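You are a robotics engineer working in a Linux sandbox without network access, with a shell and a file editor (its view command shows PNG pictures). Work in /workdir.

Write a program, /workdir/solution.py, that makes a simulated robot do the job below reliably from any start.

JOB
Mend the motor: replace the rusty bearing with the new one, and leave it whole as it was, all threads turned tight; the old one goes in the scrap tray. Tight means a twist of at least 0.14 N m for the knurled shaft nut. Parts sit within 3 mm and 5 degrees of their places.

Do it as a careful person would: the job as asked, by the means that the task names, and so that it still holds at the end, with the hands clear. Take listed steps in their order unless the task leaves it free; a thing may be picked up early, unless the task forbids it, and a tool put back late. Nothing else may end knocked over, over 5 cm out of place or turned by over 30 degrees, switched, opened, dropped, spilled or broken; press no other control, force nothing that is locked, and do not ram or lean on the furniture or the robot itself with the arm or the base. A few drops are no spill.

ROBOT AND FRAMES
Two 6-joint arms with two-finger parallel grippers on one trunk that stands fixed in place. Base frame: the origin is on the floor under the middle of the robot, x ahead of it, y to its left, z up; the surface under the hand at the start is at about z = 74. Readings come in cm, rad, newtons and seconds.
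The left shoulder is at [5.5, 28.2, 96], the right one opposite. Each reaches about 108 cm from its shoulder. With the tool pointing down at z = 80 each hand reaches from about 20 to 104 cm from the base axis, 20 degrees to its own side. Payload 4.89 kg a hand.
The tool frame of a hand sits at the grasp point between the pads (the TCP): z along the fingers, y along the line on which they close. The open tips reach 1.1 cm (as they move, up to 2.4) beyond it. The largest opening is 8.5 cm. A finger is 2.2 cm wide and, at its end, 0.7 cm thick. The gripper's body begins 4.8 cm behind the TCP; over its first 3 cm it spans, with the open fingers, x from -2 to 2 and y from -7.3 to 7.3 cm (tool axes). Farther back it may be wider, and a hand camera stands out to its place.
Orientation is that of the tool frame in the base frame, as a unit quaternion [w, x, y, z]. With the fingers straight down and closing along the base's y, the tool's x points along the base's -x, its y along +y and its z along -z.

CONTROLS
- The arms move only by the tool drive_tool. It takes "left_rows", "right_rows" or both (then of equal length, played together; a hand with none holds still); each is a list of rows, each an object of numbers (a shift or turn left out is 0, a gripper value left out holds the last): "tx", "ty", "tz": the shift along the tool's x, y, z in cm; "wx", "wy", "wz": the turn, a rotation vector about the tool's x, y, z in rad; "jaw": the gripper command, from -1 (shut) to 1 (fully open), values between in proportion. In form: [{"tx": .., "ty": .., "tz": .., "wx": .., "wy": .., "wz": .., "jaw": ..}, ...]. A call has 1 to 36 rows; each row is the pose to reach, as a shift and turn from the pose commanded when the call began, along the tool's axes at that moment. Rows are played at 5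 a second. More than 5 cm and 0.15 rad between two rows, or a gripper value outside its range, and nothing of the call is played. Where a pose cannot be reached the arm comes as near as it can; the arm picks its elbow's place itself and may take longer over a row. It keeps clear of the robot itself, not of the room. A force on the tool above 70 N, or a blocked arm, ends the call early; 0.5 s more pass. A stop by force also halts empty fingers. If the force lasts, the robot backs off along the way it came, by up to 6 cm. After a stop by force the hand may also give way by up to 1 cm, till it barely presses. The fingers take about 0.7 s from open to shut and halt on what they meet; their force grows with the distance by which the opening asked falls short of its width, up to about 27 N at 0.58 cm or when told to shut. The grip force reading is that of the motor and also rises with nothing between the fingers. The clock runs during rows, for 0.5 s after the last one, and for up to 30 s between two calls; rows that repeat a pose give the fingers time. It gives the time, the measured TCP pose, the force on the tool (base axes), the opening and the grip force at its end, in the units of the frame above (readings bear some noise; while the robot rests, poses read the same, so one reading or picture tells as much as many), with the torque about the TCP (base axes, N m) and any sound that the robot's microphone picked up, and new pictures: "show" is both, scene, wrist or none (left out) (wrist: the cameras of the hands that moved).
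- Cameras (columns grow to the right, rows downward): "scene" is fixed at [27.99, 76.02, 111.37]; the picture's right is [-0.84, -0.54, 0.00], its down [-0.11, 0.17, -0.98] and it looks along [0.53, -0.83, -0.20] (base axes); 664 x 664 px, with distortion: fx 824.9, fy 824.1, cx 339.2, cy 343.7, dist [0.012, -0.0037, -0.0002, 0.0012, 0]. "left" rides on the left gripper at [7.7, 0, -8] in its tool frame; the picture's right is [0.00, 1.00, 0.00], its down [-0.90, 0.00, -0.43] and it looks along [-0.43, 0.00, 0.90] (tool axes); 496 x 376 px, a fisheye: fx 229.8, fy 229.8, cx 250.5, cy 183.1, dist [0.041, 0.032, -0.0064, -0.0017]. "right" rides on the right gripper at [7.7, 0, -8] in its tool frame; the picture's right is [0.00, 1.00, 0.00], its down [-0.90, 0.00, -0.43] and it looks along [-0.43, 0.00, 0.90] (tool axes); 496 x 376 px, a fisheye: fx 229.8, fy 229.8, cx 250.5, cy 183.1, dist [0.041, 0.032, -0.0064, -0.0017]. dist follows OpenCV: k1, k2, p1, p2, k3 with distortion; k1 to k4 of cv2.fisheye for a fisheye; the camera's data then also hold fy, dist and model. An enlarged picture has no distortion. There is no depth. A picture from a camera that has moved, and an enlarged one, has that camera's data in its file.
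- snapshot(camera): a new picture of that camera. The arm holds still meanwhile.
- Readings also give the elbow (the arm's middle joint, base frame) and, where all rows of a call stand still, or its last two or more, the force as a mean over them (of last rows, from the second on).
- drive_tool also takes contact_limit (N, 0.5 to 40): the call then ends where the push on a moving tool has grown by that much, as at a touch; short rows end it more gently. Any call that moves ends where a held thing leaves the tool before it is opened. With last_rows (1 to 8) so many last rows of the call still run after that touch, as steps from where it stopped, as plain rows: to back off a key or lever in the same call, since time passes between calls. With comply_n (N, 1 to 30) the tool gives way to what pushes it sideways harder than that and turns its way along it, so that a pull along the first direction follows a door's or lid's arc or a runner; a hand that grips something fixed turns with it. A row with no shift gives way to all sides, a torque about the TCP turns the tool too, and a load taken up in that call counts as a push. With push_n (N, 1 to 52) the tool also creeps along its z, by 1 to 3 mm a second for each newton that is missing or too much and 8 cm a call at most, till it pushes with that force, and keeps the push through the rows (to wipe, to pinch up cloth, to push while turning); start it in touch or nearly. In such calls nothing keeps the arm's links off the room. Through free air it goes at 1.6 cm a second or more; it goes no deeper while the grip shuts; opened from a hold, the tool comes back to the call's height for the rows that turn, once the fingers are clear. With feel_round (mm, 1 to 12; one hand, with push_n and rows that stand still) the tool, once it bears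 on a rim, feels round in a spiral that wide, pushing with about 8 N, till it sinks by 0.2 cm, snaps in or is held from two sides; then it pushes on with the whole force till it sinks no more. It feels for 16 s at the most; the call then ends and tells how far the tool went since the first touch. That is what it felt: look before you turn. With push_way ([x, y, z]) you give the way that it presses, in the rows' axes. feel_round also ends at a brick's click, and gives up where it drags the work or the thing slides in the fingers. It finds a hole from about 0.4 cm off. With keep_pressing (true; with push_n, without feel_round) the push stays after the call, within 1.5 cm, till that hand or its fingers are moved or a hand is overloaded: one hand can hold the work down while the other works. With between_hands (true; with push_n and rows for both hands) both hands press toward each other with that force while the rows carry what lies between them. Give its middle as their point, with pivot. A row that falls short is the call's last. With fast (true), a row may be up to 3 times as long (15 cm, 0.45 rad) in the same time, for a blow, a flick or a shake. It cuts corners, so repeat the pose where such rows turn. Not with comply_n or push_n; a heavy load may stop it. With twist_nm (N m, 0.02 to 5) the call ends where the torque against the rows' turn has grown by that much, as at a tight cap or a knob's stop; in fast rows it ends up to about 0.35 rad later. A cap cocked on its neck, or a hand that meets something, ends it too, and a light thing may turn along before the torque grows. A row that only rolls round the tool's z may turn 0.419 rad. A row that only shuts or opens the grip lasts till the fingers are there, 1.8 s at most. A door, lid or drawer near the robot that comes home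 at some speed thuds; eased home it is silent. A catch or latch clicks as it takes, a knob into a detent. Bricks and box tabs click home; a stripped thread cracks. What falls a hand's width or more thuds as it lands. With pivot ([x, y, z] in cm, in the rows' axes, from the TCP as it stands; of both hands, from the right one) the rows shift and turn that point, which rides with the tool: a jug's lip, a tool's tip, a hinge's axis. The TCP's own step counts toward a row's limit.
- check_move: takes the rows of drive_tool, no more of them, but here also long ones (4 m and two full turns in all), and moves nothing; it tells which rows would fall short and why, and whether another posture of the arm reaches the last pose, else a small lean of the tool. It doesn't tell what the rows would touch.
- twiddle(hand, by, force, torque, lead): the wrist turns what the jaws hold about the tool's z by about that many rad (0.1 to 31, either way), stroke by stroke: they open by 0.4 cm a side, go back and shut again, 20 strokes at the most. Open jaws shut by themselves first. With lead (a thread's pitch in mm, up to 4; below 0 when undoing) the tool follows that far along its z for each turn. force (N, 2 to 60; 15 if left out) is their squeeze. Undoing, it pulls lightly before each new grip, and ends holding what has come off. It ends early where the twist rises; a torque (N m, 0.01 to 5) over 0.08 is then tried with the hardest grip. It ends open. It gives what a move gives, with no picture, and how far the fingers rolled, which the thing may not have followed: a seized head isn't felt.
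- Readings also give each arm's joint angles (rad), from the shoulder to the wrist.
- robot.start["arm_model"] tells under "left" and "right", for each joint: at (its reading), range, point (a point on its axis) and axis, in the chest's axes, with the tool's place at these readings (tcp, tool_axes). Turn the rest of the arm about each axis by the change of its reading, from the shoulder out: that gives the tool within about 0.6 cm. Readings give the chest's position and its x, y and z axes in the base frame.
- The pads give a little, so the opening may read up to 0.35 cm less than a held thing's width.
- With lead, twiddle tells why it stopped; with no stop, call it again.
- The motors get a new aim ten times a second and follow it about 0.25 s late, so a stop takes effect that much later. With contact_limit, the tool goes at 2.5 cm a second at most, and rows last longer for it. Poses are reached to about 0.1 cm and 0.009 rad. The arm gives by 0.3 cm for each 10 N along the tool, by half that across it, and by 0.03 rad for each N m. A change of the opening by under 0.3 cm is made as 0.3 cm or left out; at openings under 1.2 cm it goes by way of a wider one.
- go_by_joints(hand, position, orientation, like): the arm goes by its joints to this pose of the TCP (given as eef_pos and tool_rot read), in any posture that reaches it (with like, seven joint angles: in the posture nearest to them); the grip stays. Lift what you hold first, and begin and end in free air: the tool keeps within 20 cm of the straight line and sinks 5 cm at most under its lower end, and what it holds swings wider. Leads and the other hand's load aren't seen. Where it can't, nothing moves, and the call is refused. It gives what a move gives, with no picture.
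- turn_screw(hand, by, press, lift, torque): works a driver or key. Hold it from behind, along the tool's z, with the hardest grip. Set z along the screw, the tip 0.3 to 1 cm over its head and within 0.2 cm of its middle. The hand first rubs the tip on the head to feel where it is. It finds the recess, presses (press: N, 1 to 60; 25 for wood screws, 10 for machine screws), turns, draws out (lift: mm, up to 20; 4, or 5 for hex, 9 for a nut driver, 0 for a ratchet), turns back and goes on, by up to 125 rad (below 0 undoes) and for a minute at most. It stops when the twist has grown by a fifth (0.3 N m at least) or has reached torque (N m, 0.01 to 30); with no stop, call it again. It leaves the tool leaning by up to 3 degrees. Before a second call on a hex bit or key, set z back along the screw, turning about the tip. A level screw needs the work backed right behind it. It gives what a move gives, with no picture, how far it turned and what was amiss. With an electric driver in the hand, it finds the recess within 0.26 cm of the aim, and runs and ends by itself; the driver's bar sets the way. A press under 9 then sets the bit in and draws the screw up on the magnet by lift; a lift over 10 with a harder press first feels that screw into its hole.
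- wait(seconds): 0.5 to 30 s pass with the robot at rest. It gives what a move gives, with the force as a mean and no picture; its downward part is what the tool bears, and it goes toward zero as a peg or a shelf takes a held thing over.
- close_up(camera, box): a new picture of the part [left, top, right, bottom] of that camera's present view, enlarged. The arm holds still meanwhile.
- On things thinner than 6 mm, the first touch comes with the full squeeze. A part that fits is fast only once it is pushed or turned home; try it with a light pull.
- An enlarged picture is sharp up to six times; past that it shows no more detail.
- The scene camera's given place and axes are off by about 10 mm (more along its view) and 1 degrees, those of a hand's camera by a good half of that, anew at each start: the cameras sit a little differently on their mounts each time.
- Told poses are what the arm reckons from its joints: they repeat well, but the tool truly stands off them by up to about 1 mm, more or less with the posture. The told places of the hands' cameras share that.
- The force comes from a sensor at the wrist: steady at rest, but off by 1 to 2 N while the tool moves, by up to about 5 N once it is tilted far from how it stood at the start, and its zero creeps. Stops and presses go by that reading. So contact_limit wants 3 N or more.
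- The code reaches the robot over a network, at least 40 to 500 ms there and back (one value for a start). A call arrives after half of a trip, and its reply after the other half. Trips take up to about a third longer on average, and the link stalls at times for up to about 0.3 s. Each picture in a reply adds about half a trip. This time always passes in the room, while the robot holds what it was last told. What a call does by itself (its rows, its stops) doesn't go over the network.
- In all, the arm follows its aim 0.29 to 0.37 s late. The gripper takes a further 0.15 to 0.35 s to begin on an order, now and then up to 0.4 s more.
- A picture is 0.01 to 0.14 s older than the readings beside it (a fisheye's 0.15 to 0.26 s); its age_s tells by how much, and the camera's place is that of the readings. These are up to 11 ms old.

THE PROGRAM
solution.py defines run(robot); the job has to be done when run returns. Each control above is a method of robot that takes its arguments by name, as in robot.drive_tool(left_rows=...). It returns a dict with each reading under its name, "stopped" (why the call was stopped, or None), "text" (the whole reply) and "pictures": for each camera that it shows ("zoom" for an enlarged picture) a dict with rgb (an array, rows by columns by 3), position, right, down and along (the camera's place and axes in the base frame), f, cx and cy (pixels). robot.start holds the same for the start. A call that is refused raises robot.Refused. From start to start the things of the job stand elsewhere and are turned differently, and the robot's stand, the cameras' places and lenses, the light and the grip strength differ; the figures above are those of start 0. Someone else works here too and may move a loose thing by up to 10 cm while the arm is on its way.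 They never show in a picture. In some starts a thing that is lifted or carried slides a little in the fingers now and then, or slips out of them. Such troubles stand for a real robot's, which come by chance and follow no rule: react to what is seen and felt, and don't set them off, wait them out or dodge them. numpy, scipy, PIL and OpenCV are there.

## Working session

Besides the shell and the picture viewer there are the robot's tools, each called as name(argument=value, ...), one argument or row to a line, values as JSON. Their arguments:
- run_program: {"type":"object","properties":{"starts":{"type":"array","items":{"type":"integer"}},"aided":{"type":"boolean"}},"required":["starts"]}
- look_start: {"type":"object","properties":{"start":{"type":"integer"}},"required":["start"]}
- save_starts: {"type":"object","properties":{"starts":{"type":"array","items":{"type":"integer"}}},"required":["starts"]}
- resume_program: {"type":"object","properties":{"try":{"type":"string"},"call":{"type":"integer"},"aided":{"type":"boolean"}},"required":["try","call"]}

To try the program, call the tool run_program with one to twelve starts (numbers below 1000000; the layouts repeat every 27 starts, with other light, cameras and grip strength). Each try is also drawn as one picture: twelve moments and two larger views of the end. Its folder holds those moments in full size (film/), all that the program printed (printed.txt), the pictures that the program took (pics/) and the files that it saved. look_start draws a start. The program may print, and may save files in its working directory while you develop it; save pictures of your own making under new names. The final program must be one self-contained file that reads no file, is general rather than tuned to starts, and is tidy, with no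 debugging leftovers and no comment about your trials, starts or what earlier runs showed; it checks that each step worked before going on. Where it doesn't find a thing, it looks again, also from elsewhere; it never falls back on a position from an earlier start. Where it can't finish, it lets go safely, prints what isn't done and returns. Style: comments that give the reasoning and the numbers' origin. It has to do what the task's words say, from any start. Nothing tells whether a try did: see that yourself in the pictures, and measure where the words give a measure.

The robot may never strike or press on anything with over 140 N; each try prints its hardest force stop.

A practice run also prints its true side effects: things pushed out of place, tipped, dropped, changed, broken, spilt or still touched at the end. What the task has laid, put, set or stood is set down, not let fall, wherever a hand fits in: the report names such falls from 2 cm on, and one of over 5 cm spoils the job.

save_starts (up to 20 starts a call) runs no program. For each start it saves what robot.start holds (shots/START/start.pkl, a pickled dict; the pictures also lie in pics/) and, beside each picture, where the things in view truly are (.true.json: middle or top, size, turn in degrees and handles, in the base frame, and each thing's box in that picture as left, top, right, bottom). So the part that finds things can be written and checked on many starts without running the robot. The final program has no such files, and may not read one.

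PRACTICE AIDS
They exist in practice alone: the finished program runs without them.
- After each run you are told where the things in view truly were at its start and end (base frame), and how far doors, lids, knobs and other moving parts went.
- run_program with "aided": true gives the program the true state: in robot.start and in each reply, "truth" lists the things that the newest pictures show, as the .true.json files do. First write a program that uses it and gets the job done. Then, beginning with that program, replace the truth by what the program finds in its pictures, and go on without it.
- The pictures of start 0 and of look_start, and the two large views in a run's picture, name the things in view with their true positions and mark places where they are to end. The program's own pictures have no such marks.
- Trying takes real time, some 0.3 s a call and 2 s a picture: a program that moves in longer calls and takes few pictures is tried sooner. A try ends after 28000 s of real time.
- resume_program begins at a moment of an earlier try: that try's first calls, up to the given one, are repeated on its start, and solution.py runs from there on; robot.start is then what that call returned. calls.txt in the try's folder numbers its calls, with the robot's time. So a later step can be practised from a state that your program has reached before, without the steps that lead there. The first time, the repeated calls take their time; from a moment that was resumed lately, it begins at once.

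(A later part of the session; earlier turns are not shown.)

View /workdir/dev/m1.png

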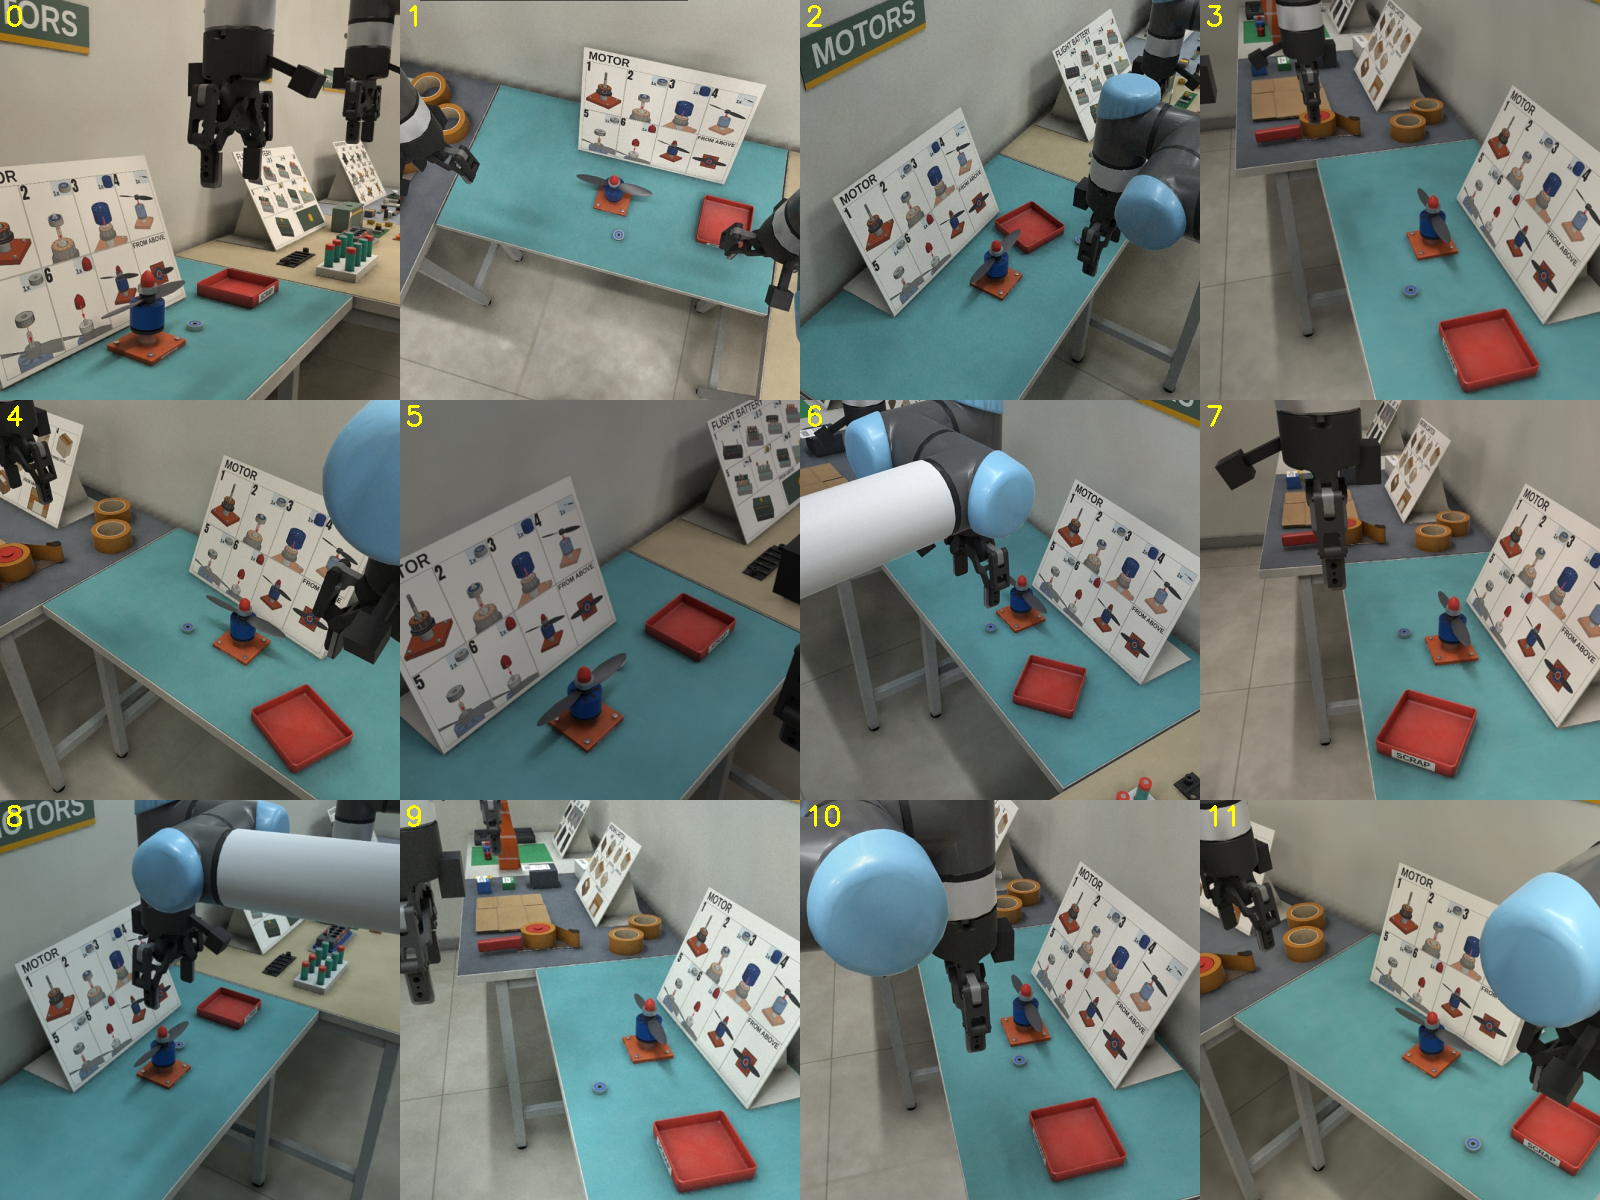

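View /workdir/dev/m2.png

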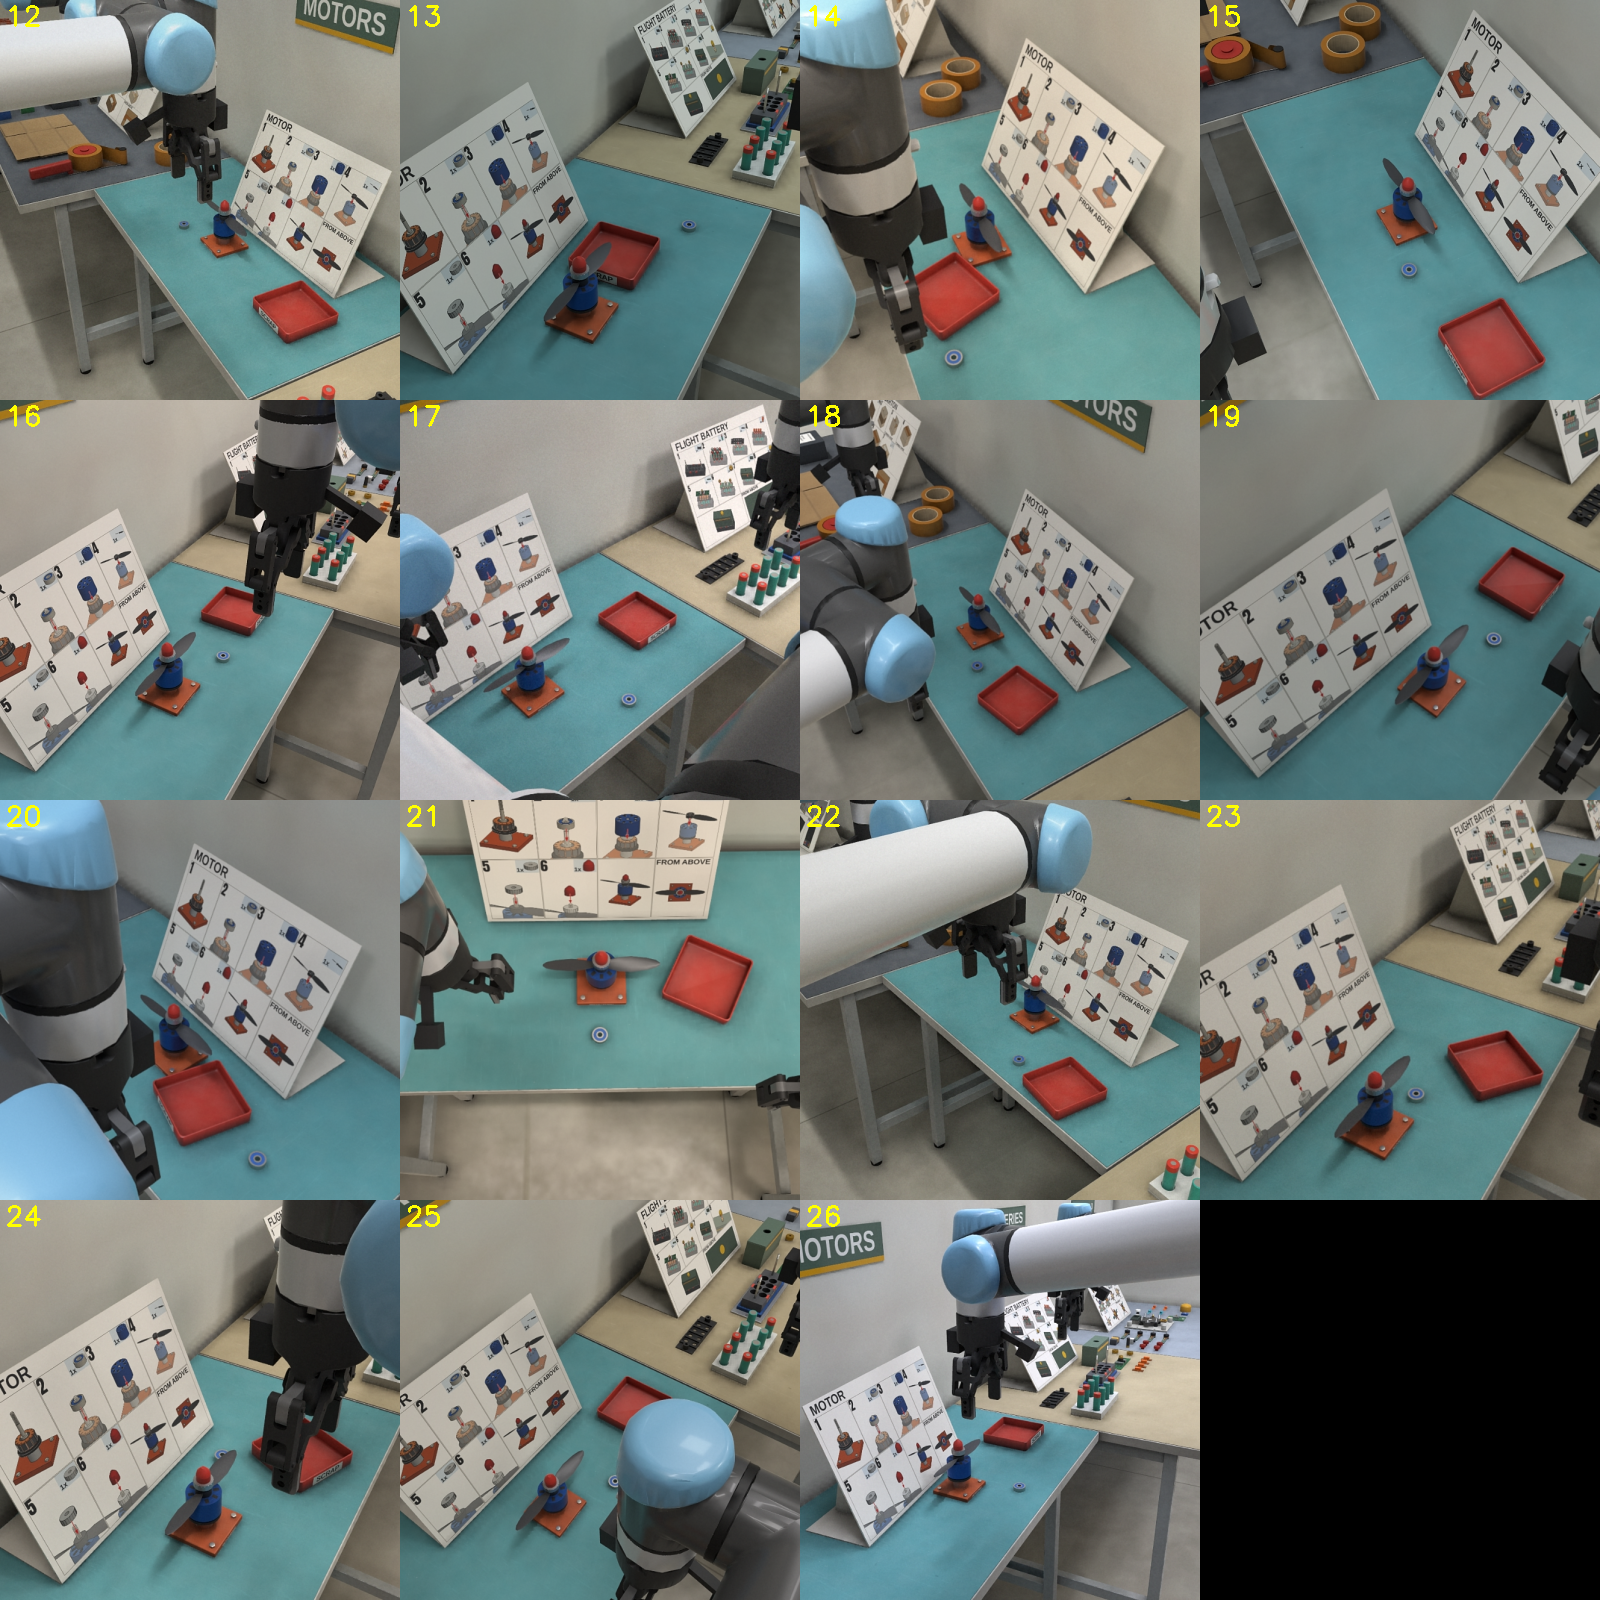

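```bash
cd /workdir; cat > dev/lib0.py <<'E'
import numpy as np, cv2, pickle
from scipy.spatial.transform import Rotation as Rot
DOWN = np.array([[-1.,0,0],[0,1,0],[0,0,-1]])
def quatR(q): return Rot.from_quat([q[1],q[2],q[3],q[0]]).as_matrix()
def Rz(a): return Rot.from_rotvec([0,0,a]).as_matrix()
def Ry(a): return Rot.from_rotvec([0,a,0]).as_matrix()
def Rx(a): return Rot.from_rotvec([a,0,0]).as_matrix()
class Arm:
    def __init__(s, robot, hand):
        s.robot, s.hand = robot, hand
        s.take(robot.start)
    def take(s, r):
        s.r = r; h = s.hand
        s.p = np.array(r[h+'_eef_pos'], float); s.R = quatR(r[h+'_tool_rot'])
        s.f = np.array(r[h+'_ft_force']); s.t = np.array(r[h+'_torque']); s.w = r[h+'_gripper_width']
        return r
    def log(s, tag=''):
        r=s.r
        rv=Rot.from_matrix(s.R@DOWN.T).as_rotvec()
        print(f"[{r['clock']:.1f}] {tag} p={s.p.round(2)} rv={rv.round(3)} f={s.f} t={s.t} w={s.w} gf={r[s.hand+'_gripper_force']} stop={r['stopped']}")
        extra=[l for l in r['text'].split('\n') if not l.startswith(('clock','left_','right_','chest','pictures'))]
        if extra: print('     ', ' | '.join(extra)[:700])
    def rows(s, p=None, R=None, jaw=None, step=4.0, turn=0.14, hold=0):
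        p = s.p if p is None else np.array(p, float); R = s.R if R is None else R
        d = s.R.T @ (p - s.p); w = Rot.from_matrix(s.R.T @ R).as_rotvec()
        n = int(max(1, np.ceil(np.linalg.norm(d)/step), np.ceil(np.linalg.norm(w)/turn)))
        out=[]
        for i in list(range(1,n+1))+[n]*hold:
            k=i/n
            row=dict(zip(['tx','ty','tz','wx','wy','wz'], map(float, np.r_[d*k, w*k])))
            if jaw is not None: row['jaw']=float(jaw)
            out.append(row)
        return out
    def drive(s, rows, tag='', **kw):
        s.take(s.robot.drive_tool(**{s.hand+'_rows': rows}, **kw)); s.log(tag); return s.r
    def go(s, p=None, R=None, jaw=None, step=4.0, turn=0.14, hold=0, tag='go', **kw):
        return s.drive(s.rows(p,R,jaw,step,turn,hold), tag, **kw)
    def grip(s, width, tag='grip'):
        return s.drive([{'jaw': float(np.clip(width/8.5*2-1,-1,1))}], tag)
def J(width): return float(np.clip(width/8.5*2-1,-1,1))
def project(pic, P):
    P=np.atleast_2d(P)-pic['position']
    c=np.c_[P@pic['right'],P@pic['down'],P@pic['along']]
    K=np.array([[pic['f'],0,pic['cx']],[0,pic.get('fy',pic['f']),pic['cy']],[0,0,1]])
    if pic.get('model')=='fisheye':
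        r=np.hypot(c[:,0],c[:,1]); th=np.arctan2(r,c[:,2]); k=pic['dist']
        td=th*(1+k[0]*th**2+k[1]*th**4+k[2]*th**6+k[3]*th**8)
        xy=c[:,:2]*(td/np.maximum(r,1e-9))[:,None]
        return xy*[K[0,0],K[1,1]]+[K[0,2],K[1,2]]
    return cv2.projectPoints(c,np.zeros(3),np.zeros(3),K,np.array(pic.get('dist',np.zeros(5)),float))[0][:,0]
def zoom(robot, cam, pic, P, half):
    u,v=project(pic,P)[0]
    h,w=pic['rgb'].shape[:2]
    u=np.clip(u,half,w-half); v=np.clip(v,half,h-half)
    return robot.close_up(camera=cam, box=[int(u-half),int(v-half),int(u+half),int(v+half)])
def truth(r,name):
    t=r['truth']
    if isinstance(t,dict): t=t.get('things',t)
    for x in t:
        if x['name']==name: return x
E
cat dev/lib0.py - > solution.py <<'E'
def run(robot):
    print(type(robot.start['truth']), str(robot.start['truth'])[:500])
    L=Arm(robot,'left')
    sc=robot.start['pictures']['scene']
    for box in [[110,0,330,200],[310,0,530,200]]:
        r=robot.close_up(camera='scene',box=box)
    print({k:v for k,v in r['pictures']['zoom'].items() if k!='rgb'}, r['pictures']['zoom']['rgb'].shape)
    print(r['text'])
    M=np.array([80.5,7.5,82])
    zoom(robot,'scene',sc,M,60)
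    # side view with the hand camera
    L.go([66,7.5,100],DOWN)
    R=Ry(-0.9)@DOWN
    L.go([72,7.5,90],R)
    r=L.go([73,7.5,84],R,show='wrist')
    pic=r['pictures']['left']
    r=zoom(robot,'left',pic,M,90)
    print({k:v for k,v in r['pictures']['zoom'].items() if k!='rgb'}, r['pictures']['zoom']['rgb'].shape)
    r=zoom(robot,'left',pic,M+[0,0,3],45)
    r=zoom(robot,'left',pic,M+[0,0,-4],50)
    L.go([70,7.5,98],R)
    L.go([78,7.5,100],DOWN)
    r=L.go([80.5,7.5,92],DOWN,show='wrist')
    pic=r['pictures']['left']
    r=zoom(robot,'left',pic,M,60)
E
```

```text
(no output)
```

run_program(
  starts=[21],
  aided=true,
)

```text
start 21: the program ran to its end; ended at 10 s after 13 calls; force stops 0; side effects: none; picture: runs/004_start21/film.png
truly, at the start (base frame, cm): new bearing middle [70.1, 7.9, 74.5], turned -167.0 degrees; motor bell middle [80.5, 7.5, 80.0], turned -90.0 degrees; long propeller middle [80.5, 7.5, 82.4], turned -90.0 degrees; knurled shaft nut middle [80.5, 7.5, 83.7], turned -90.0 degrees; spinner cap middle [80.5, 7.5, 85.6], turned -90.0 degrees; mend scrap top [80.2, -11.8, 74.4], turned 154.0 degrees; scrap tray middle [80.2, -11.8, 75.4], turned 154.0 degrees; round cell middle [64.5, -46.5, 78.1], turned 90.0 degrees; round cell middle [69.5, -46.5, 78.1], turned 90.0 degrees; motor leaflet middle [100.8, 7.9, 88.2], turned -90.0 degrees
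truly, at the end (base frame, cm): new bearing middle [70.1, 7.9, 74.5], turned -167.0 degrees; motor bell middle [80.5, 7.5, 80.0], turned -90.0 degrees; long propeller middle [80.5, 7.5, 82.4], turned -90.0 degrees; knurled shaft nut middle [80.5, 7.5, 83.7], turned -90.0 degrees; spinner cap middle [80.5, 7.5, 85.6], turned -90.0 degrees; mend scrap top [80.2, -11.8, 74.4], turned 154.0 degrees; motor leaflet middle [100.8, 7.9, 88.2], turned -90.0 degrees; scrap tray middle [80.2, -11.8, 75.4], turned 154.0 degrees; round cell middle [64.5, -46.5, 78.1], turned 90.0 degrees; round cell middle [69.5, -46.5, 78.1], turned 90.0 degrees
<class 'list'> [{'name': 'new bearing', 'centre': [70.1, 7.9, 74.5], 'size': [2.8, 2.8, 1.0], 'yaw': -167.0, 'tilt': 0, 'foot_top_z': [74.0, 75.0]}, {'name': 'motor bell', 'centre': [80.5, 7.5, 80.0], 'size': [5.5, 5.5, 3.6], 'yaw': -90.0, 'tilt': 0, 'foot_top_z': [78.2, 81.8]}, {'name': 'long propeller', 'centre': [80.5, 7.5, 82.4], 'size': [20.0, 2.6, 1.2], 'yaw': -90.0, 'tilt': 0, 'foot_top_z': [81.8, 83.0]}, {'name': 'knurled shaft nut', 'centre': [80.5, 7.5, 83.7], 'size': [3.0, 3.0, 1.4], 'yaw': -90.0, '
{'position': array([ 43.38,   8.19, 171.05]), 'right': array([-0.0235, -0.9997,  0.    ]), 'down': array([-0.951 ,  0.0224, -0.3083]), 'along': array([ 0.3082, -0.0073, -0.9513]), 'f': 2762.1, 'cx': 88.3, 'cy': 1045.4, 'age_s': 0.082} (664, 664, 3)
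3.02 times; it has an f, cx and cy of its own
[2.0] go p=[ 65.95   7.49 100.04] rv=[0.002 0.    0.   ] f=[-0.1  0.1  0.3] t=[-0.04  0.03 -0.01] w=8.51 gf=0.1 stop=None
      left joints allow a turn about the tool's z of: [3.316, -2.618]
[4.1] go p=[71.98  7.54 90.04] rv=[-0.006 -0.9   -0.002] f=[-1.4  4.3 -2.9] t=[-0.39 -0.45 -0.51] w=8.51 gf=0.0 stop=None
      left joints allow a turn about the tool's z of: [3.316, -2.793]
[5.1] go p=[73.03  7.45 83.95] rv=[ 0.004 -0.9    0.002] f=[-1.3  4.  -3.1] t=[-0.35 -0.43 -0.48] w=8.51 gf=0.1 stop=None
      left joints allow a turn about the tool's z of: [3.316, -2.793]
{'position': array([62.01,  7.39, 82.8 ]), 'right': array([-0.0058,  1.    ,  0.0027]), 'down': array([ 0.2243, -0.0013,  0.9745]), 'along': array([ 0.9745,  0.0063, -0.2243]), 'f': 547.1, 'cx': 249.3, 'cy': 129.5, 'age_s': 0.182} (496, 496, 3)
[6.9] go p=[70.07  7.48 98.  ] rv=[ 0.004 -0.898  0.   ] f=[-1.4  4.  -3.5] t=[-0.34 -0.49 -0.51] w=8.51 gf=0.1 stop=None
      left joints allow a turn about the tool's z of: [3.316, -2.793]
[8.9] go p=[ 77.86   7.54 100.01] rv=[-0.004 -0.006  0.   ] f=[-0.4  0.   0.4] t=[-0.05 -0.01  0.  ] w=8.51 gf=0.0 stop=None
      left joints allow a turn about the tool's z of: [3.316, -2.793]
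[10.2] go p=[80.58  7.48 92.  ] rv=[-0.004  0.004  0.   ] f=[0.2 0.  0.4] t=[ 0.    0.04 -0.01] w=8.51 gf=0.0 stop=None
      left joints allow a turn about the tool's z of: [3.316, -2.793]
```

```bash
cd /workdir; ls runs/004_start21 runs/004_start21/pics; cat runs/004_start21/calls.txt; python3 -c "
import cv2,glob,numpy as np
fs=sorted(glob.glob('runs/004_start21/pics/*zoom*.png'))
print(fs)
ims=[cv2.imread(f) for f in fs]
print([i.shape for i in ims])
cv2.imwrite('dev/a.png',np.hstack(ims[:2]))
cv2.imwrite('dev/b.png',np.vstack([np.hstack([cv2.resize(i,(700,700),interpolation=cv2.INTER_CUBIC) for i in ims[3:5]]),np.hstack([cv2.resize(i,(700,700),interpolation=cv2.INTER_CUBIC) for i in ims[5:7]])]))
"
```

```text
runs/004_start21:
calls.txt
film
film.png
pics
printed.txt
solution.py

runs/004_start21/pics:
000_left.json
000_left.png
000_right.json
000_right.png
000_scene.json
000_scene.png
001_zoom.json
001_zoom.png
002_zoom.json
002_zoom.png
003_zoom.json
003_zoom.png
006_left.json
006_left.png
008_zoom.json
008_zoom.png
009_zoom.json
009_zoom.png
010_zoom.json
010_zoom.png
013_left.json
013_left.png
015_zoom.json
015_zoom.png
1 0.1 s close_up
2 0.2 s close_up
3 0.3 s close_up
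4 2.0 s drive_tool
5 4.1 s drive_tool
6 5.1 s drive_tool
7 5.2 s close_up
8 5.3 s close_up
9 5.4 s close_up
10 6.9 s drive_tool
11 8.9 s drive_tool
12 10.2 s drive_tool
13 10.3 s close_up
['runs/004_start21/pics/001_zoom.png', 'runs/004_start21/pics/002_zoom.png', 'runs/004_start21/pics/003_zoom.png', 'runs/004_start21/pics/008_zoom.png', 'runs/004_start21/pics/009_zoom.png', 'runs/004_start21/pics/010_zoom.png', 'runs/004_start21/pics/015_zoom.png']
[(664, 664, 3), (664, 664, 3), (664, 664, 3), (496, 496, 3), (496, 496, 3), (496, 496, 3), (496, 496, 3)]
```

View /workdir/dev/a.png

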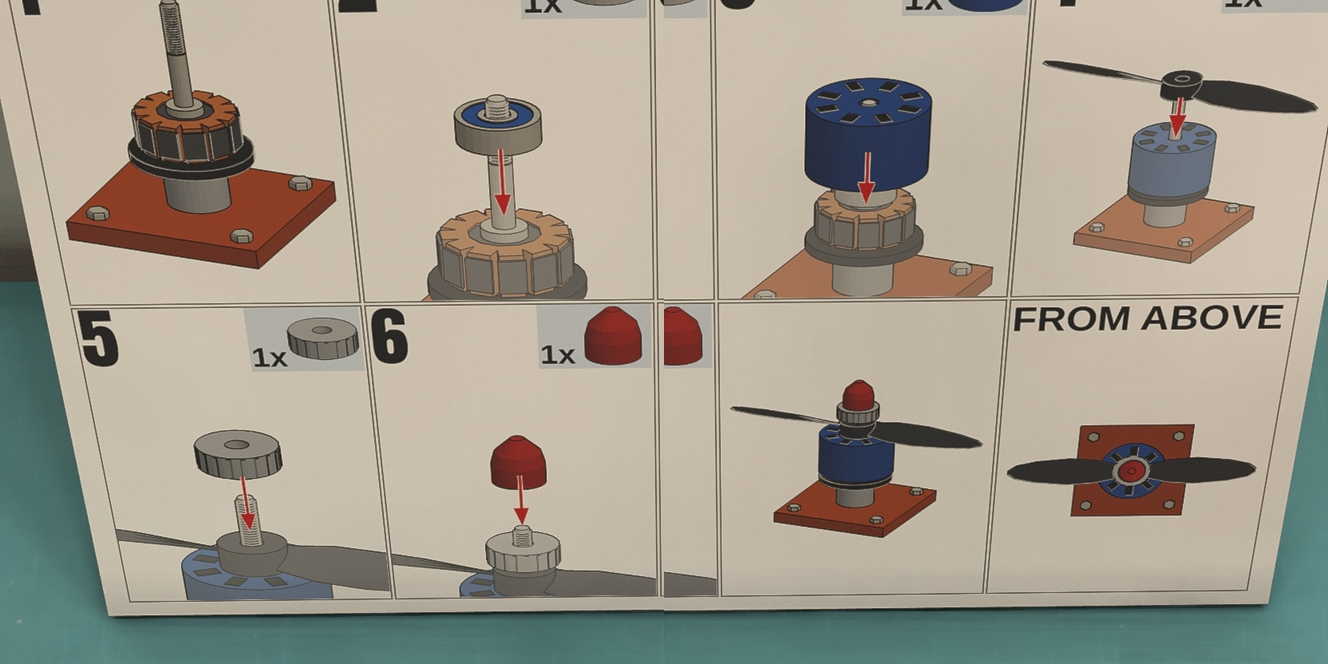

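View /workdir/dev/b.png

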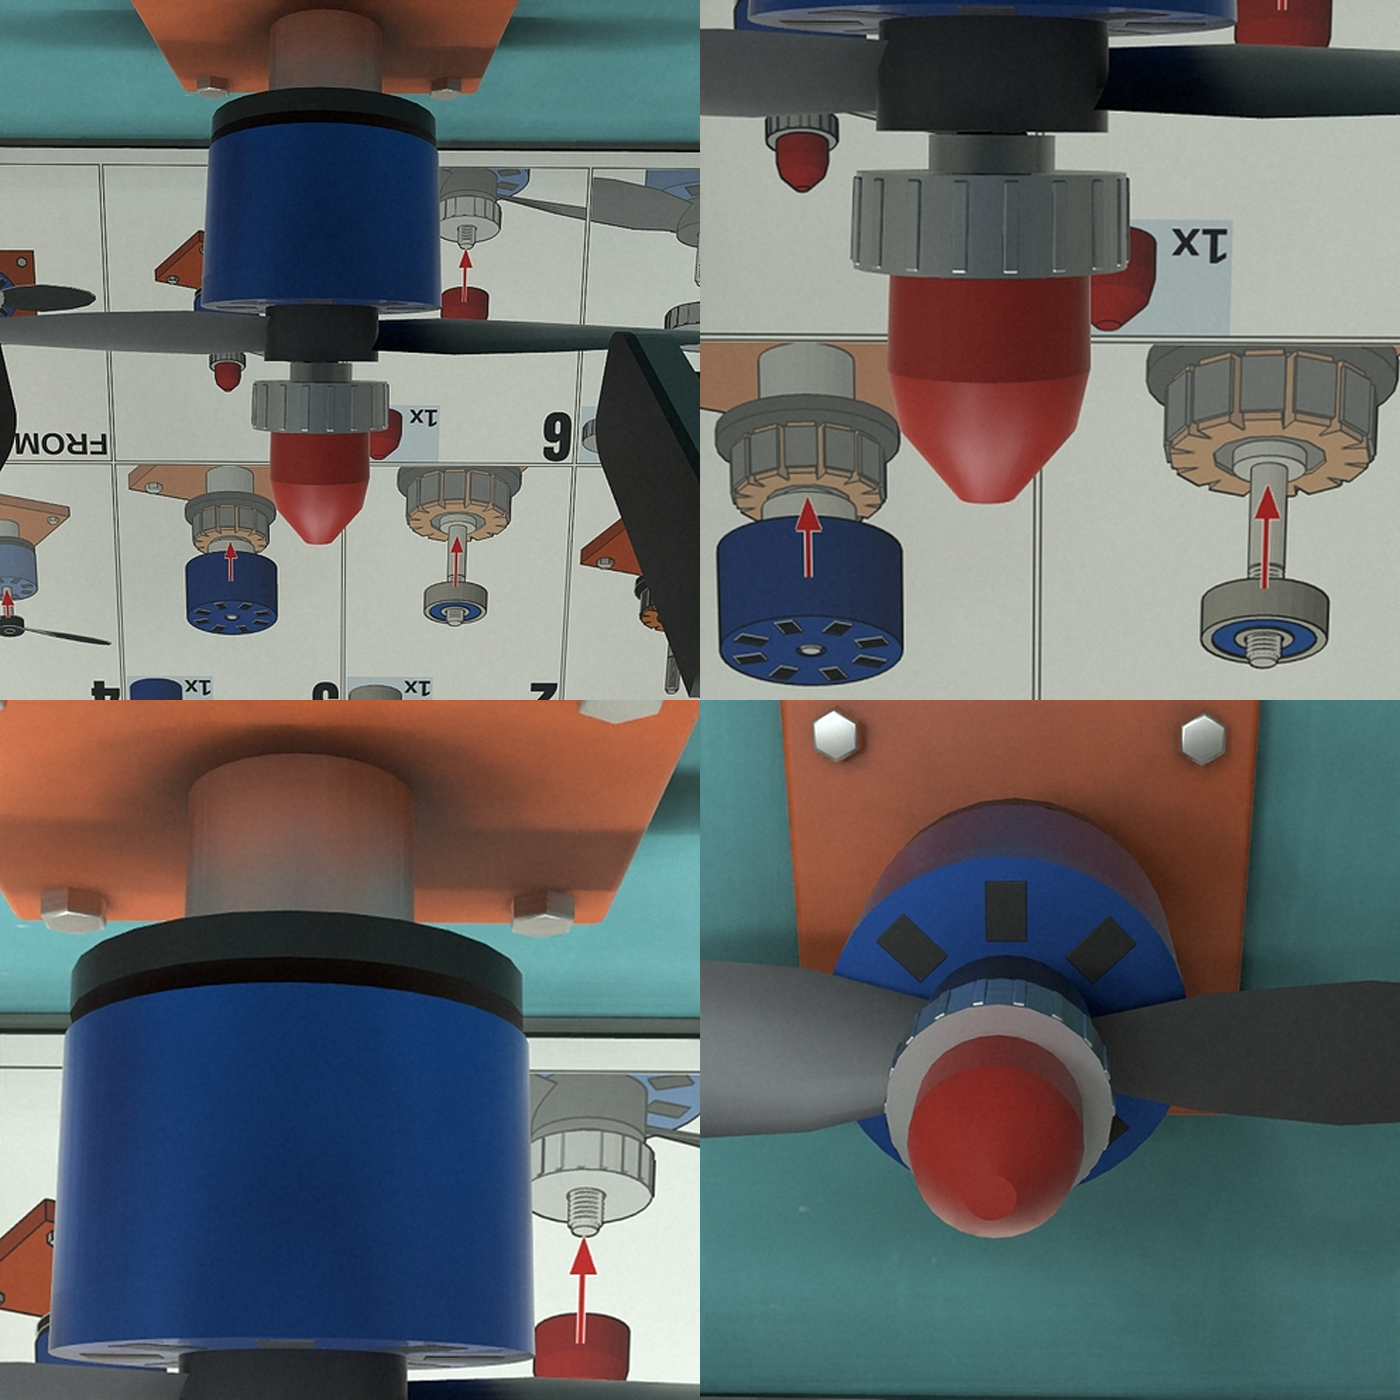

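```bash
cd /workdir; cat >> dev/lib0.py <<'E'
def tip(w): return 1.1+np.sqrt(5.75**2-(3.7-(8.5-w)/2)**2)-4.4
def show(robot, A, names=None):
    r=robot.snapshot(camera=A.hand)
    for t in r['truth']:
        if any(k in t['name'] for k in ['bearing','bell','propel','nut','spinner']):
            print('      T',t['name'],t['centre'],t['yaw'],t['tilt'],t['foot_top_z'])
    return r
E
cat dev/lib0.py - > solution.py <<'E'
def run(robot):
    L=Arm(robot,'left'); Rr=Arm(robot,'right')
    M=np.array([80.5,7.5,0])
    Z=np.array([0,0,1.])
    # right camera as a side view
    Rv=Rz(np.pi/2-0.3)@Ry(-0.9)@DOWN
    Rr.go([70,-20,100],Rz(np.pi/2-0.3)@DOWN)
    Rr.go([75,-12,87],Rv,show='wrist')
    side=Rr.r['pictures']['right']
    def look(z=84,half=50): zoom(robot,'right',side,M+Z*z,half)
    L.go([70,25,82],DOWN,jaw=J(2.2))
    L.go([70,25,77.2],DOWN)
    L.go([70,25,75.5],DOWN,step=0.1,contact_limit=4,tag='touch')
    L.go([70,25,92],DOWN,jaw=J(4))
    L.go(M+Z*92,DOWN)
    L.go(M+Z*87.05,DOWN,step=1,hold=1)
    look()
    L.grip(0)
    look()
    show(robot,L)
    for i in range(8):
        L.go(L.p+Z*0.15,tag='pull')
    look()
    L.go(M+Z*92,DOWN,step=0.5)
    look()
    show(robot,L)
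E
```

```text
(no output)
```

run_program(
  starts=[21],
  aided=true,
)

```text
start 21: the program ran to its end; ended at 28 s after 24 calls; force stops 0; side effects: mend cap is still touched; picture: runs/005_start21/film.png
truly, at the start (base frame, cm): new bearing middle [70.1, 7.9, 74.5], turned -167.0 degrees; motor bell middle [80.5, 7.5, 80.0], turned -90.0 degrees; long propeller middle [80.5, 7.5, 82.4], turned -90.0 degrees; knurled shaft nut middle [80.5, 7.5, 83.7], turned -90.0 degrees; spinner cap middle [80.5, 7.5, 85.6], turned -90.0 degrees; mend scrap top [80.2, -11.8, 74.4], turned 154.0 degrees; scrap tray middle [80.2, -11.8, 75.4], turned 154.0 degrees; round cell middle [64.5, -46.5, 78.1], turned 90.0 degrees; round cell middle [69.5, -46.5, 78.1], turned 90.0 degrees; motor leaflet middle [100.8, 7.9, 88.2], turned -90.0 degrees
truly, at the end (base frame, cm): new bearing middle [70.1, 7.9, 74.5], turned -167.0 degrees; motor bell middle [80.5, 7.5, 80.0], turned -90.0 degrees; long propeller middle [80.5, 7.5, 82.4], turned -90.0 degrees; knurled shaft nut middle [80.5, 7.5, 83.7], turned -90.0 degrees; spinner cap middle [80.5, 7.5, 90.6], turned -90.0 degrees; mend scrap top [80.2, -11.8, 74.4], turned 154.0 degrees; scrap tray middle [80.2, -11.8, 75.4], turned 154.0 degrees; motor leaflet middle [100.8, 7.9, 88.2], turned -90.0 degrees; link frame middle [80.5, -54.0, 74.8], turned -90.0 degrees
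f=[ 0.2 -0.5  0.5] t=[-0.03  0.03  0.01] w=2.2 gf=37.9 stop=None
      left joints allow a turn about the tool's z of: [3.316, -2.793]
      T new bearing [70.1, 7.9, 74.5] -167.0 0 [74.0, 75.0]
      T motor bell [80.5, 7.5, 80.0] -90.0 0 [78.2, 81.8]
      T long propeller [80.5, 7.5, 82.4] -90.0 0 [81.8, 83.0]
      T knurled shaft nut [80.5, 7.5, 83.7] -90.0 0 [83.0, 84.4]
      T spinner cap [80.5, 7.5, 85.6] -90.0 0 [84.5, 86.8]
[19.0] pull p=[80.53  7.49 87.06] rv=[0.    0.006 0.   ] f=[ 0.5 -0.3 -1.8] t=[-0.02  0.04  0.  ] w=2.2 gf=37.6 stop=None
      left joints allow a turn about the tool's z of: [3.316, -2.793]
[19.8] pull p=[80.54  7.49 87.06] rv=[0.    0.006 0.   ] f=[ 0.6 -0.2 -7.1] t=[-0.04  0.02  0.  ] w=2.2 gf=38.1 stop=None
      left joints allow a turn about the tool's z of: [3.316, -2.793]
[20.7] pull p=[80.54  7.45 87.53] rv=[-0.002  0.     0.   ] f=[ 0.3  0.2 -0.3] t=[-0.03  0.06  0.02] w=2.2 gf=37.6 stop=None
      left joints allow a turn about the tool's z of: [3.316, -2.793] | heard: pop
[21.6] pull p=[80.53  7.47 87.62] rv=[-0.002  0.002  0.   ] f=[0.1 0.1 0. ] t=[-0.02  0.03  0.  ] w=2.2 gf=37.6 stop=None
      left joints allow a turn about the tool's z of: [3.316, -2.793]
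[22.4] pull p=[80.52  7.49 87.81] rv=[-0.002  0.002  0.   ] f=[-0.1  0.  -0.2] t=[-0.03 -0.01 -0.03] w=2.2 gf=38.0 stop=None
      left joints allow a turn about the tool's z of: [3.316, -2.793]
[23.2] pull p=[80.53  7.47 87.91] rv=[-0.002  0.002  0.   ] f=[-0.1  0.1 -0.2] t=[-0.02 -0.01 -0.04] w=2.2 gf=37.8 stop=None
      left joints allow a turn about the tool's z of: [3.316, -2.793]
[24.1] pull p=[80.51  7.47 88.14] rv=[-0.002  0.002  0.   ] f=[-0.1  0.  -0.1] t=[ 0.    0.   -0.01] w=2.2 gf=37.5 stop=None
      left joints allow a turn about the tool's z of: [3.316, -2.793]
[25.0] pull p=[80.52  7.49 88.23] rv=[-0.002  0.002  0.   ] f=[ 0.1 -0.1 -0.1] t=[ 0.    0.02 -0.02] w=2.2 gf=38.0 stop=None
      left joints allow a turn about the tool's z of: [3.316, -2.793]
[27.3] go p=[80.52  7.46 91.97] rv=[-0.002  0.002  0.   ] f=[-0.1 -0.1  0. ] t=[-0.03 -0.02 -0.01] w=2.2 gf=38.3 stop=None
      left joints allow a turn about the tool's z of: [3.316, -2.793]
      T new bearing [70.1, 7.9, 74.5] -167.0 0 [74.0, 75.0]
      T motor bell [80.5, 7.5, 80.0] -90.0 0 [78.2, 81.8]
      T long propeller [80.5, 7.5, 82.4] -90.0 0 [81.8, 83.0]
      T knurled shaft nut [80.5, 7.5, 83.7] -90.0 0 [83.0, 84.4]
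      T spinner cap [80.5, 7.5, 90.6] -90.0 0 [89.4, 91.7]
```

```bash
cd /workdir; grep -v "joints allow" runs/005_start21/printed.txt | head -14; cat > dev/mont.py <<'E'
import cv2,glob,numpy as np,sys
# usage: mont.py dir pattern cols size [first last]
d,pat,cols,size=sys.argv[1],sys.argv[2],int(sys.argv[3]),int(sys.argv[4])
fs=sorted(glob.glob(f'{d}/{pat}'))
if len(sys.argv)>5: fs=fs[int(sys.argv[5]):(int(sys.argv[6]) if len(sys.argv)>6 else None)]
ims=[]
for f in fs:
    i=cv2.imread(f); k=size/max(i.shape[:2]); i=cv2.resize(i,None,fx=k,fy=k,interpolation=cv2.INTER_AREA if k<1 else cv2.INTER_CUBIC)
    o=np.zeros((size,size,3),np.uint8); o[:i.shape[0],:i.shape[1]]=i[:size,:size]
    cv2.putText(o,f.split('/')[-1][:-4],(4,16),0,0.5,(0,255,255),1); ims.append(o)
while len(ims)%cols: ims.append(ims[0]*0)
cv2.imwrite('/workdir/dev/a.png',np.vstack([np.hstack(ims[i:i+cols]) for i in range(0,len(ims),cols)]))
print(len(fs))
E
python3 dev/mont.py runs/005_start21/pics '*zoom.png' 4 400
```

```text
[2.8] go p=[ 70.05 -19.98 100.  ] rv=[0.    0.002 1.271] f=[0.2 0.5 0.2] t=[-0.08  0.04  0.  ] w=8.51 gf=0.1 stop=None
[4.8] go p=[ 74.93 -11.99  87.11] rv=[ 0.569 -0.77   1.18 ] f=[-0.9  0.   0. ] t=[ 0.12 -0.04 -0.09] w=8.51 gf=0.0 stop=None
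[7.3] go p=[70.01 24.99 81.96] rv=[ 0.    -0.004  0.   ] f=[-0.2  0.3  0.2] t=[-0.04  0.   -0.02] w=2.24 gf=0.0 stop=None
[8.3] go p=[69.97 24.99 77.3 ] rv=[0.    0.006 0.   ] f=[ 0.  -0.1  0.7] t=[ 0.    0.02 -0.02] w=2.24 gf=0.1 stop=None
[11.4] touch p=[69.94 25.   76.41] rv=[0.    0.006 0.   ] f=[ 0.  -0.1  1.3] t=[ 0.02  0.06 -0.02] w=2.24 gf=0.0 stop=stopped in row 12 (left hand): the force on the tool changed by as much as was asked; the commanded pose now lies on the row's line, as far along as the tool got
[12.9] go p=[69.95 25.01 91.96] rv=[ 0.    -0.006  0.   ] f=[-0.3  0.   0. ] t=[ 0.   -0.03 -0.02] w=4.05 gf=0.1 stop=None
[14.7] go p=[80.47  7.5  92.04] rv=[ 0.002 -0.002  0.   ] f=[ 0.3 -0.2  0. ] t=[-0.02  0.03  0.  ] w=4.05 gf=0.1 stop=None
[16.6] go p=[80.53  7.51 87.06] rv=[0.    0.006 0.   ] f=[0.2 0.2 0.2] t=[-0.03  0.03  0.  ] w=4.05 gf=0.1 stop=None
[17.9] grip p=[80.53  7.49 87.06] rv=[0.    0.006 0.   ] f=[ 0.2 -0.5  0.5] t=[-0.03  0.03  0.01] w=2.2 gf=37.9 stop=None
      T new bearing [70.1, 7.9, 74.5] -167.0 0 [74.0, 75.0]
      T motor bell [80.5, 7.5, 80.0] -90.0 0 [78.2, 81.8]
      T long propeller [80.5, 7.5, 82.4] -90.0 0 [81.8, 83.0]
      T knurled shaft nut [80.5, 7.5, 83.7] -90.0 0 [83.0, 84.4]
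      T spinner cap [80.5, 7.5, 85.6] -90.0 0 [84.5, 86.8]
4
```

View /workdir/dev/a.png

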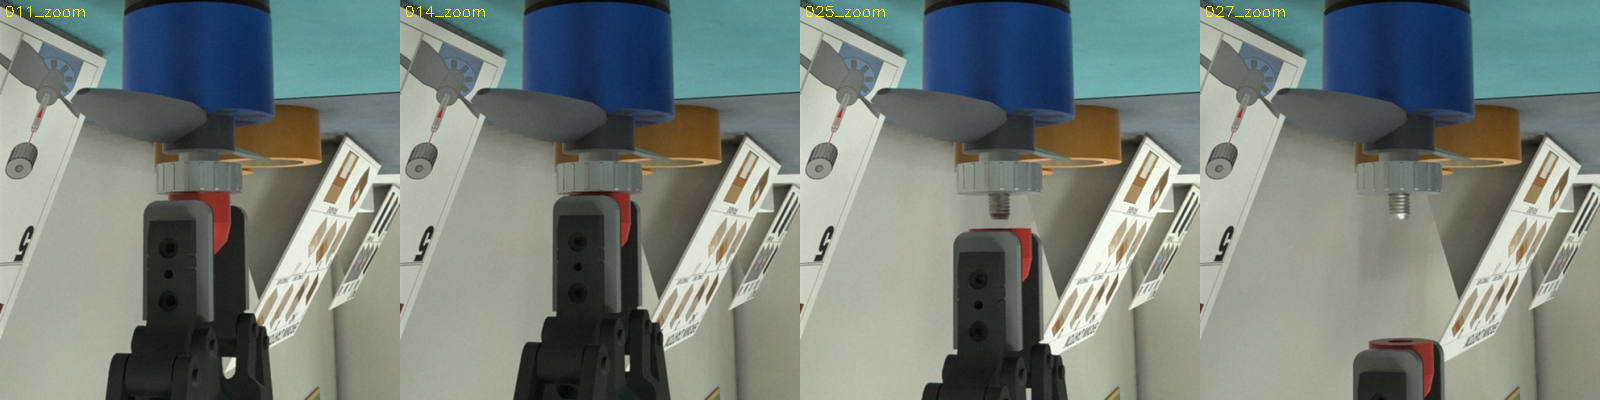

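```bash
cd /workdir; sed -i "s/if not l.startswith(('clock','left_','right_','chest','pictures'))/if not l.startswith(('clock','left_','right_','chest','pictures','left joints','right joints'))/" dev/lib0.py
cat dev/lib0.py - > solution.py <<'E'
def run(robot):
    L=Arm(robot,'left'); Rr=Arm(robot,'right')
    M=np.array([80.5,7.5,0])
    Z=np.array([0,0,1.])
    side=robot.snapshot(camera='right')['pictures']['right']
    def look(z=84,half=50): zoom(robot,'right',side,M+Z*z,half)
    def put(xy,z,w):
        L.go([xy[0],xy[1],L.p[2]],DOWN)
        L.go([xy[0],xy[1],z+0.6],DOWN)
        L.go([xy[0],xy[1],z-0.5],DOWN,step=0.1,contact_limit=3,tag='set')
        L.grip(w)
        L.go([xy[0],xy[1],92],DOWN)
    put([70,20],76.55,4)
    L.go(M+Z*92,DOWN,jaw=J(4.5))
    L.go(M+Z*85.7,DOWN,step=1,hold=1)
    look()
    r=robot.twiddle(hand='left',by=-6.28,force=30,lead=-1.25,torque=1.0); L.take(r); L.log('twiddle'); print(list(r.keys()))
    look(); show(robot,L)
    r=robot.twiddle(hand='left',by=-6.28,force=30,lead=-1.25); L.take(r); L.log('twiddle')
    look(); show(robot,L)
E
```

```text
(no output)
```

resume_program(
  try="runs/005_start21",
  call=24,
  aided=true,
)

```text
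start 21: the program ran to its end; ended at 118 s after 15 calls; force stops 0; side effects: none; picture: runs/006_start21/film.png
truly, at the start (base frame, cm): new bearing middle [70.1, 7.9, 74.5], turned -167.0 degrees; motor bell middle [80.5, 7.5, 80.0], turned -90.0 degrees; long propeller middle [80.5, 7.5, 82.4], turned -90.0 degrees; knurled shaft nut middle [80.5, 7.5, 83.7], turned -90.0 degrees; spinner cap middle [80.5, 7.5, 85.6], turned -90.0 degrees; mend scrap top [80.2, -11.8, 74.4], turned 154.0 degrees; scrap tray middle [80.2, -11.8, 75.4], turned 154.0 degrees; round cell middle [64.5, -46.5, 78.1], turned 90.0 degrees; round cell middle [69.5, -46.5, 78.1], turned 90.0 degrees; motor leaflet middle [100.8, 7.9, 88.2], turned -90.0 degrees
truly, at the end (base frame, cm): new bearing middle [70.1, 7.9, 74.5], turned -167.0 degrees; motor bell middle [80.5, 7.5, 80.0], turned -90.0 degrees; long propeller middle [80.5, 7.5, 82.4], turned -90.0 degrees; knurled shaft nut middle [80.5, 7.5, 84.0], turned -91.0 degrees; spinner cap middle [70.1, 20.1, 75.1], turned -90.0 degrees; mend scrap top [80.2, -11.8, 74.4], turned 154.0 degrees; scrap tray middle [80.2, -11.8, 75.4], turned 154.0 degrees; motor leaflet middle [100.8, 7.9, 88.2], turned -90.0 degrees
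0. ] t=[-0.06  0.    0.  ] w=2.2 gf=37.4 stop=None
[30.8] go p=[70.08 20.02 77.24] rv=[ 0.    -0.004  0.   ] f=[-0.4  0.   0.3] t=[ 0.   -0.03  0.  ] w=2.2 gf=37.8 stop=None
[33.4] set p=[70.11 20.   76.59] rv=[ 0.    -0.002  0.   ] f=[-0.1 -0.2  0.4] t=[ 0.03 -0.02  0.  ] w=2.2 gf=37.9 stop=stopped in row 10 (left hand): the force on the tool changed by as much as was asked; the commanded pose now lies on the row's line, as far along as the tool got
      stopped in row 10 (left hand): the force on the tool changed by as much as was asked; the commanded pose now lies on the row's line, as far along as the tool got
[34.6] grip p=[70.1  20.09 76.6 ] rv=[ 0.    -0.002  0.   ] f=[-0.1  0.1  0.1] t=[ 0.02 -0.02  0.01] w=4.0 gf=0.0 stop=None
[36.1] go p=[69.97 19.93 91.99] rv=[ 0.    -0.002  0.   ] f=[ 0.2 -0.1  0. ] t=[ 0.01  0.03 -0.03] w=4.0 gf=0.1 stop=None
[37.7] go p=[80.49  7.51 91.9 ] rv=[0.006 0.004 0.   ] f=[0.  0.5 0.6] t=[-0.1   0.03 -0.01] w=4.49 gf=0.0 stop=None
[40.0] go p=[80.52  7.41 85.67] rv=[0.004 0.002 0.   ] f=[0.2 0.1 0.1] t=[-0.02  0.04  0.01] w=4.49 gf=0.1 stop=None
[78.8] twiddle p=[80.51  7.5  85.88] rv=[-0.006 -0.002 -0.008] f=[-0.2 -0.2  0.3] t=[ 0.01 -0.02 -0.01] w=4.49 gf=0.2 stop=None
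      fingers rolled: -6.283 | strokes: 4
['stopped', 'text', 'clock', 'left_eef_pos', 'left_tool_rot', 'left_ft_force', 'left_mean force', 'left_torque', 'left_gripper_width', 'left_gripper_force', 'left_joint angles', 'left_elbow', 'right_eef_pos', 'right_tool_rot', 'right_ft_force', 'right_mean force', 'right_torque', 'right_gripper_width', 'right_gripper_force', 'right_joint angles', 'right_elbow', 'chest position', 'chest axes', 'fingers rolled', 'strokes', 'truth', 'pictures']
      T new bearing [70.1, 7.9, 74.5] -167.0 0 [74.0, 75.0]
      T motor bell [80.5, 7.5, 80.0] -90.0 0 [78.2, 81.8]
      T long propeller [80.5, 7.5, 82.4] -90.0 0 [81.8, 83.0]
      T knurled shaft nut [80.5, 7.5, 83.9] -90.0 0 [83.2, 84.6]
      T spinner cap [70.1, 20.1, 75.1] -90.0 0 [74.0, 76.3]
[118.0] twiddle p=[80.5   7.48 86.05] rv=[-0.012 -0.002 -0.008] f=[ 0.1 -0.4  0. ] t=[ 0.05  0.02 -0.02] w=4.49 gf=0.0 stop=None
      fingers rolled: -6.283 | strokes: 4
      T new bearing [70.1, 7.9, 74.5] -167.0 0 [74.0, 75.0]
      T motor bell [80.5, 7.5, 80.0] -90.0 0 [78.2, 81.8]
      T long propeller [80.5, 7.5, 82.4] -90.0 0 [81.8, 83.0]
      T knurled shaft nut [80.5, 7.5, 84.0] -91.0 0 [83.3, 84.7]
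      T spinner cap [70.1, 20.1, 75.1] -90.0 0 [74.0, 76.3]
```

```bash
cd /workdir; cat dev/lib0.py - > solution.py <<'E'
def run(robot):
    L=Arm(robot,'left'); Rr=Arm(robot,'right')
    M=np.array([80.5,7.5,0])
    Z=np.array([0,0,1.])
    side=robot.snapshot(camera='right')['pictures']['right']
    def look(z=84,half=50): zoom(robot,'right',side,M+Z*z,half)
    for i in range(6):
        r=robot.twiddle(hand='left',by=-6.28,force=30,lead=-1.5); L.take(r); L.log('twiddle')
        look(); show(robot,L)
        if L.w<3.2: break
E
```

```text
(no output)
```

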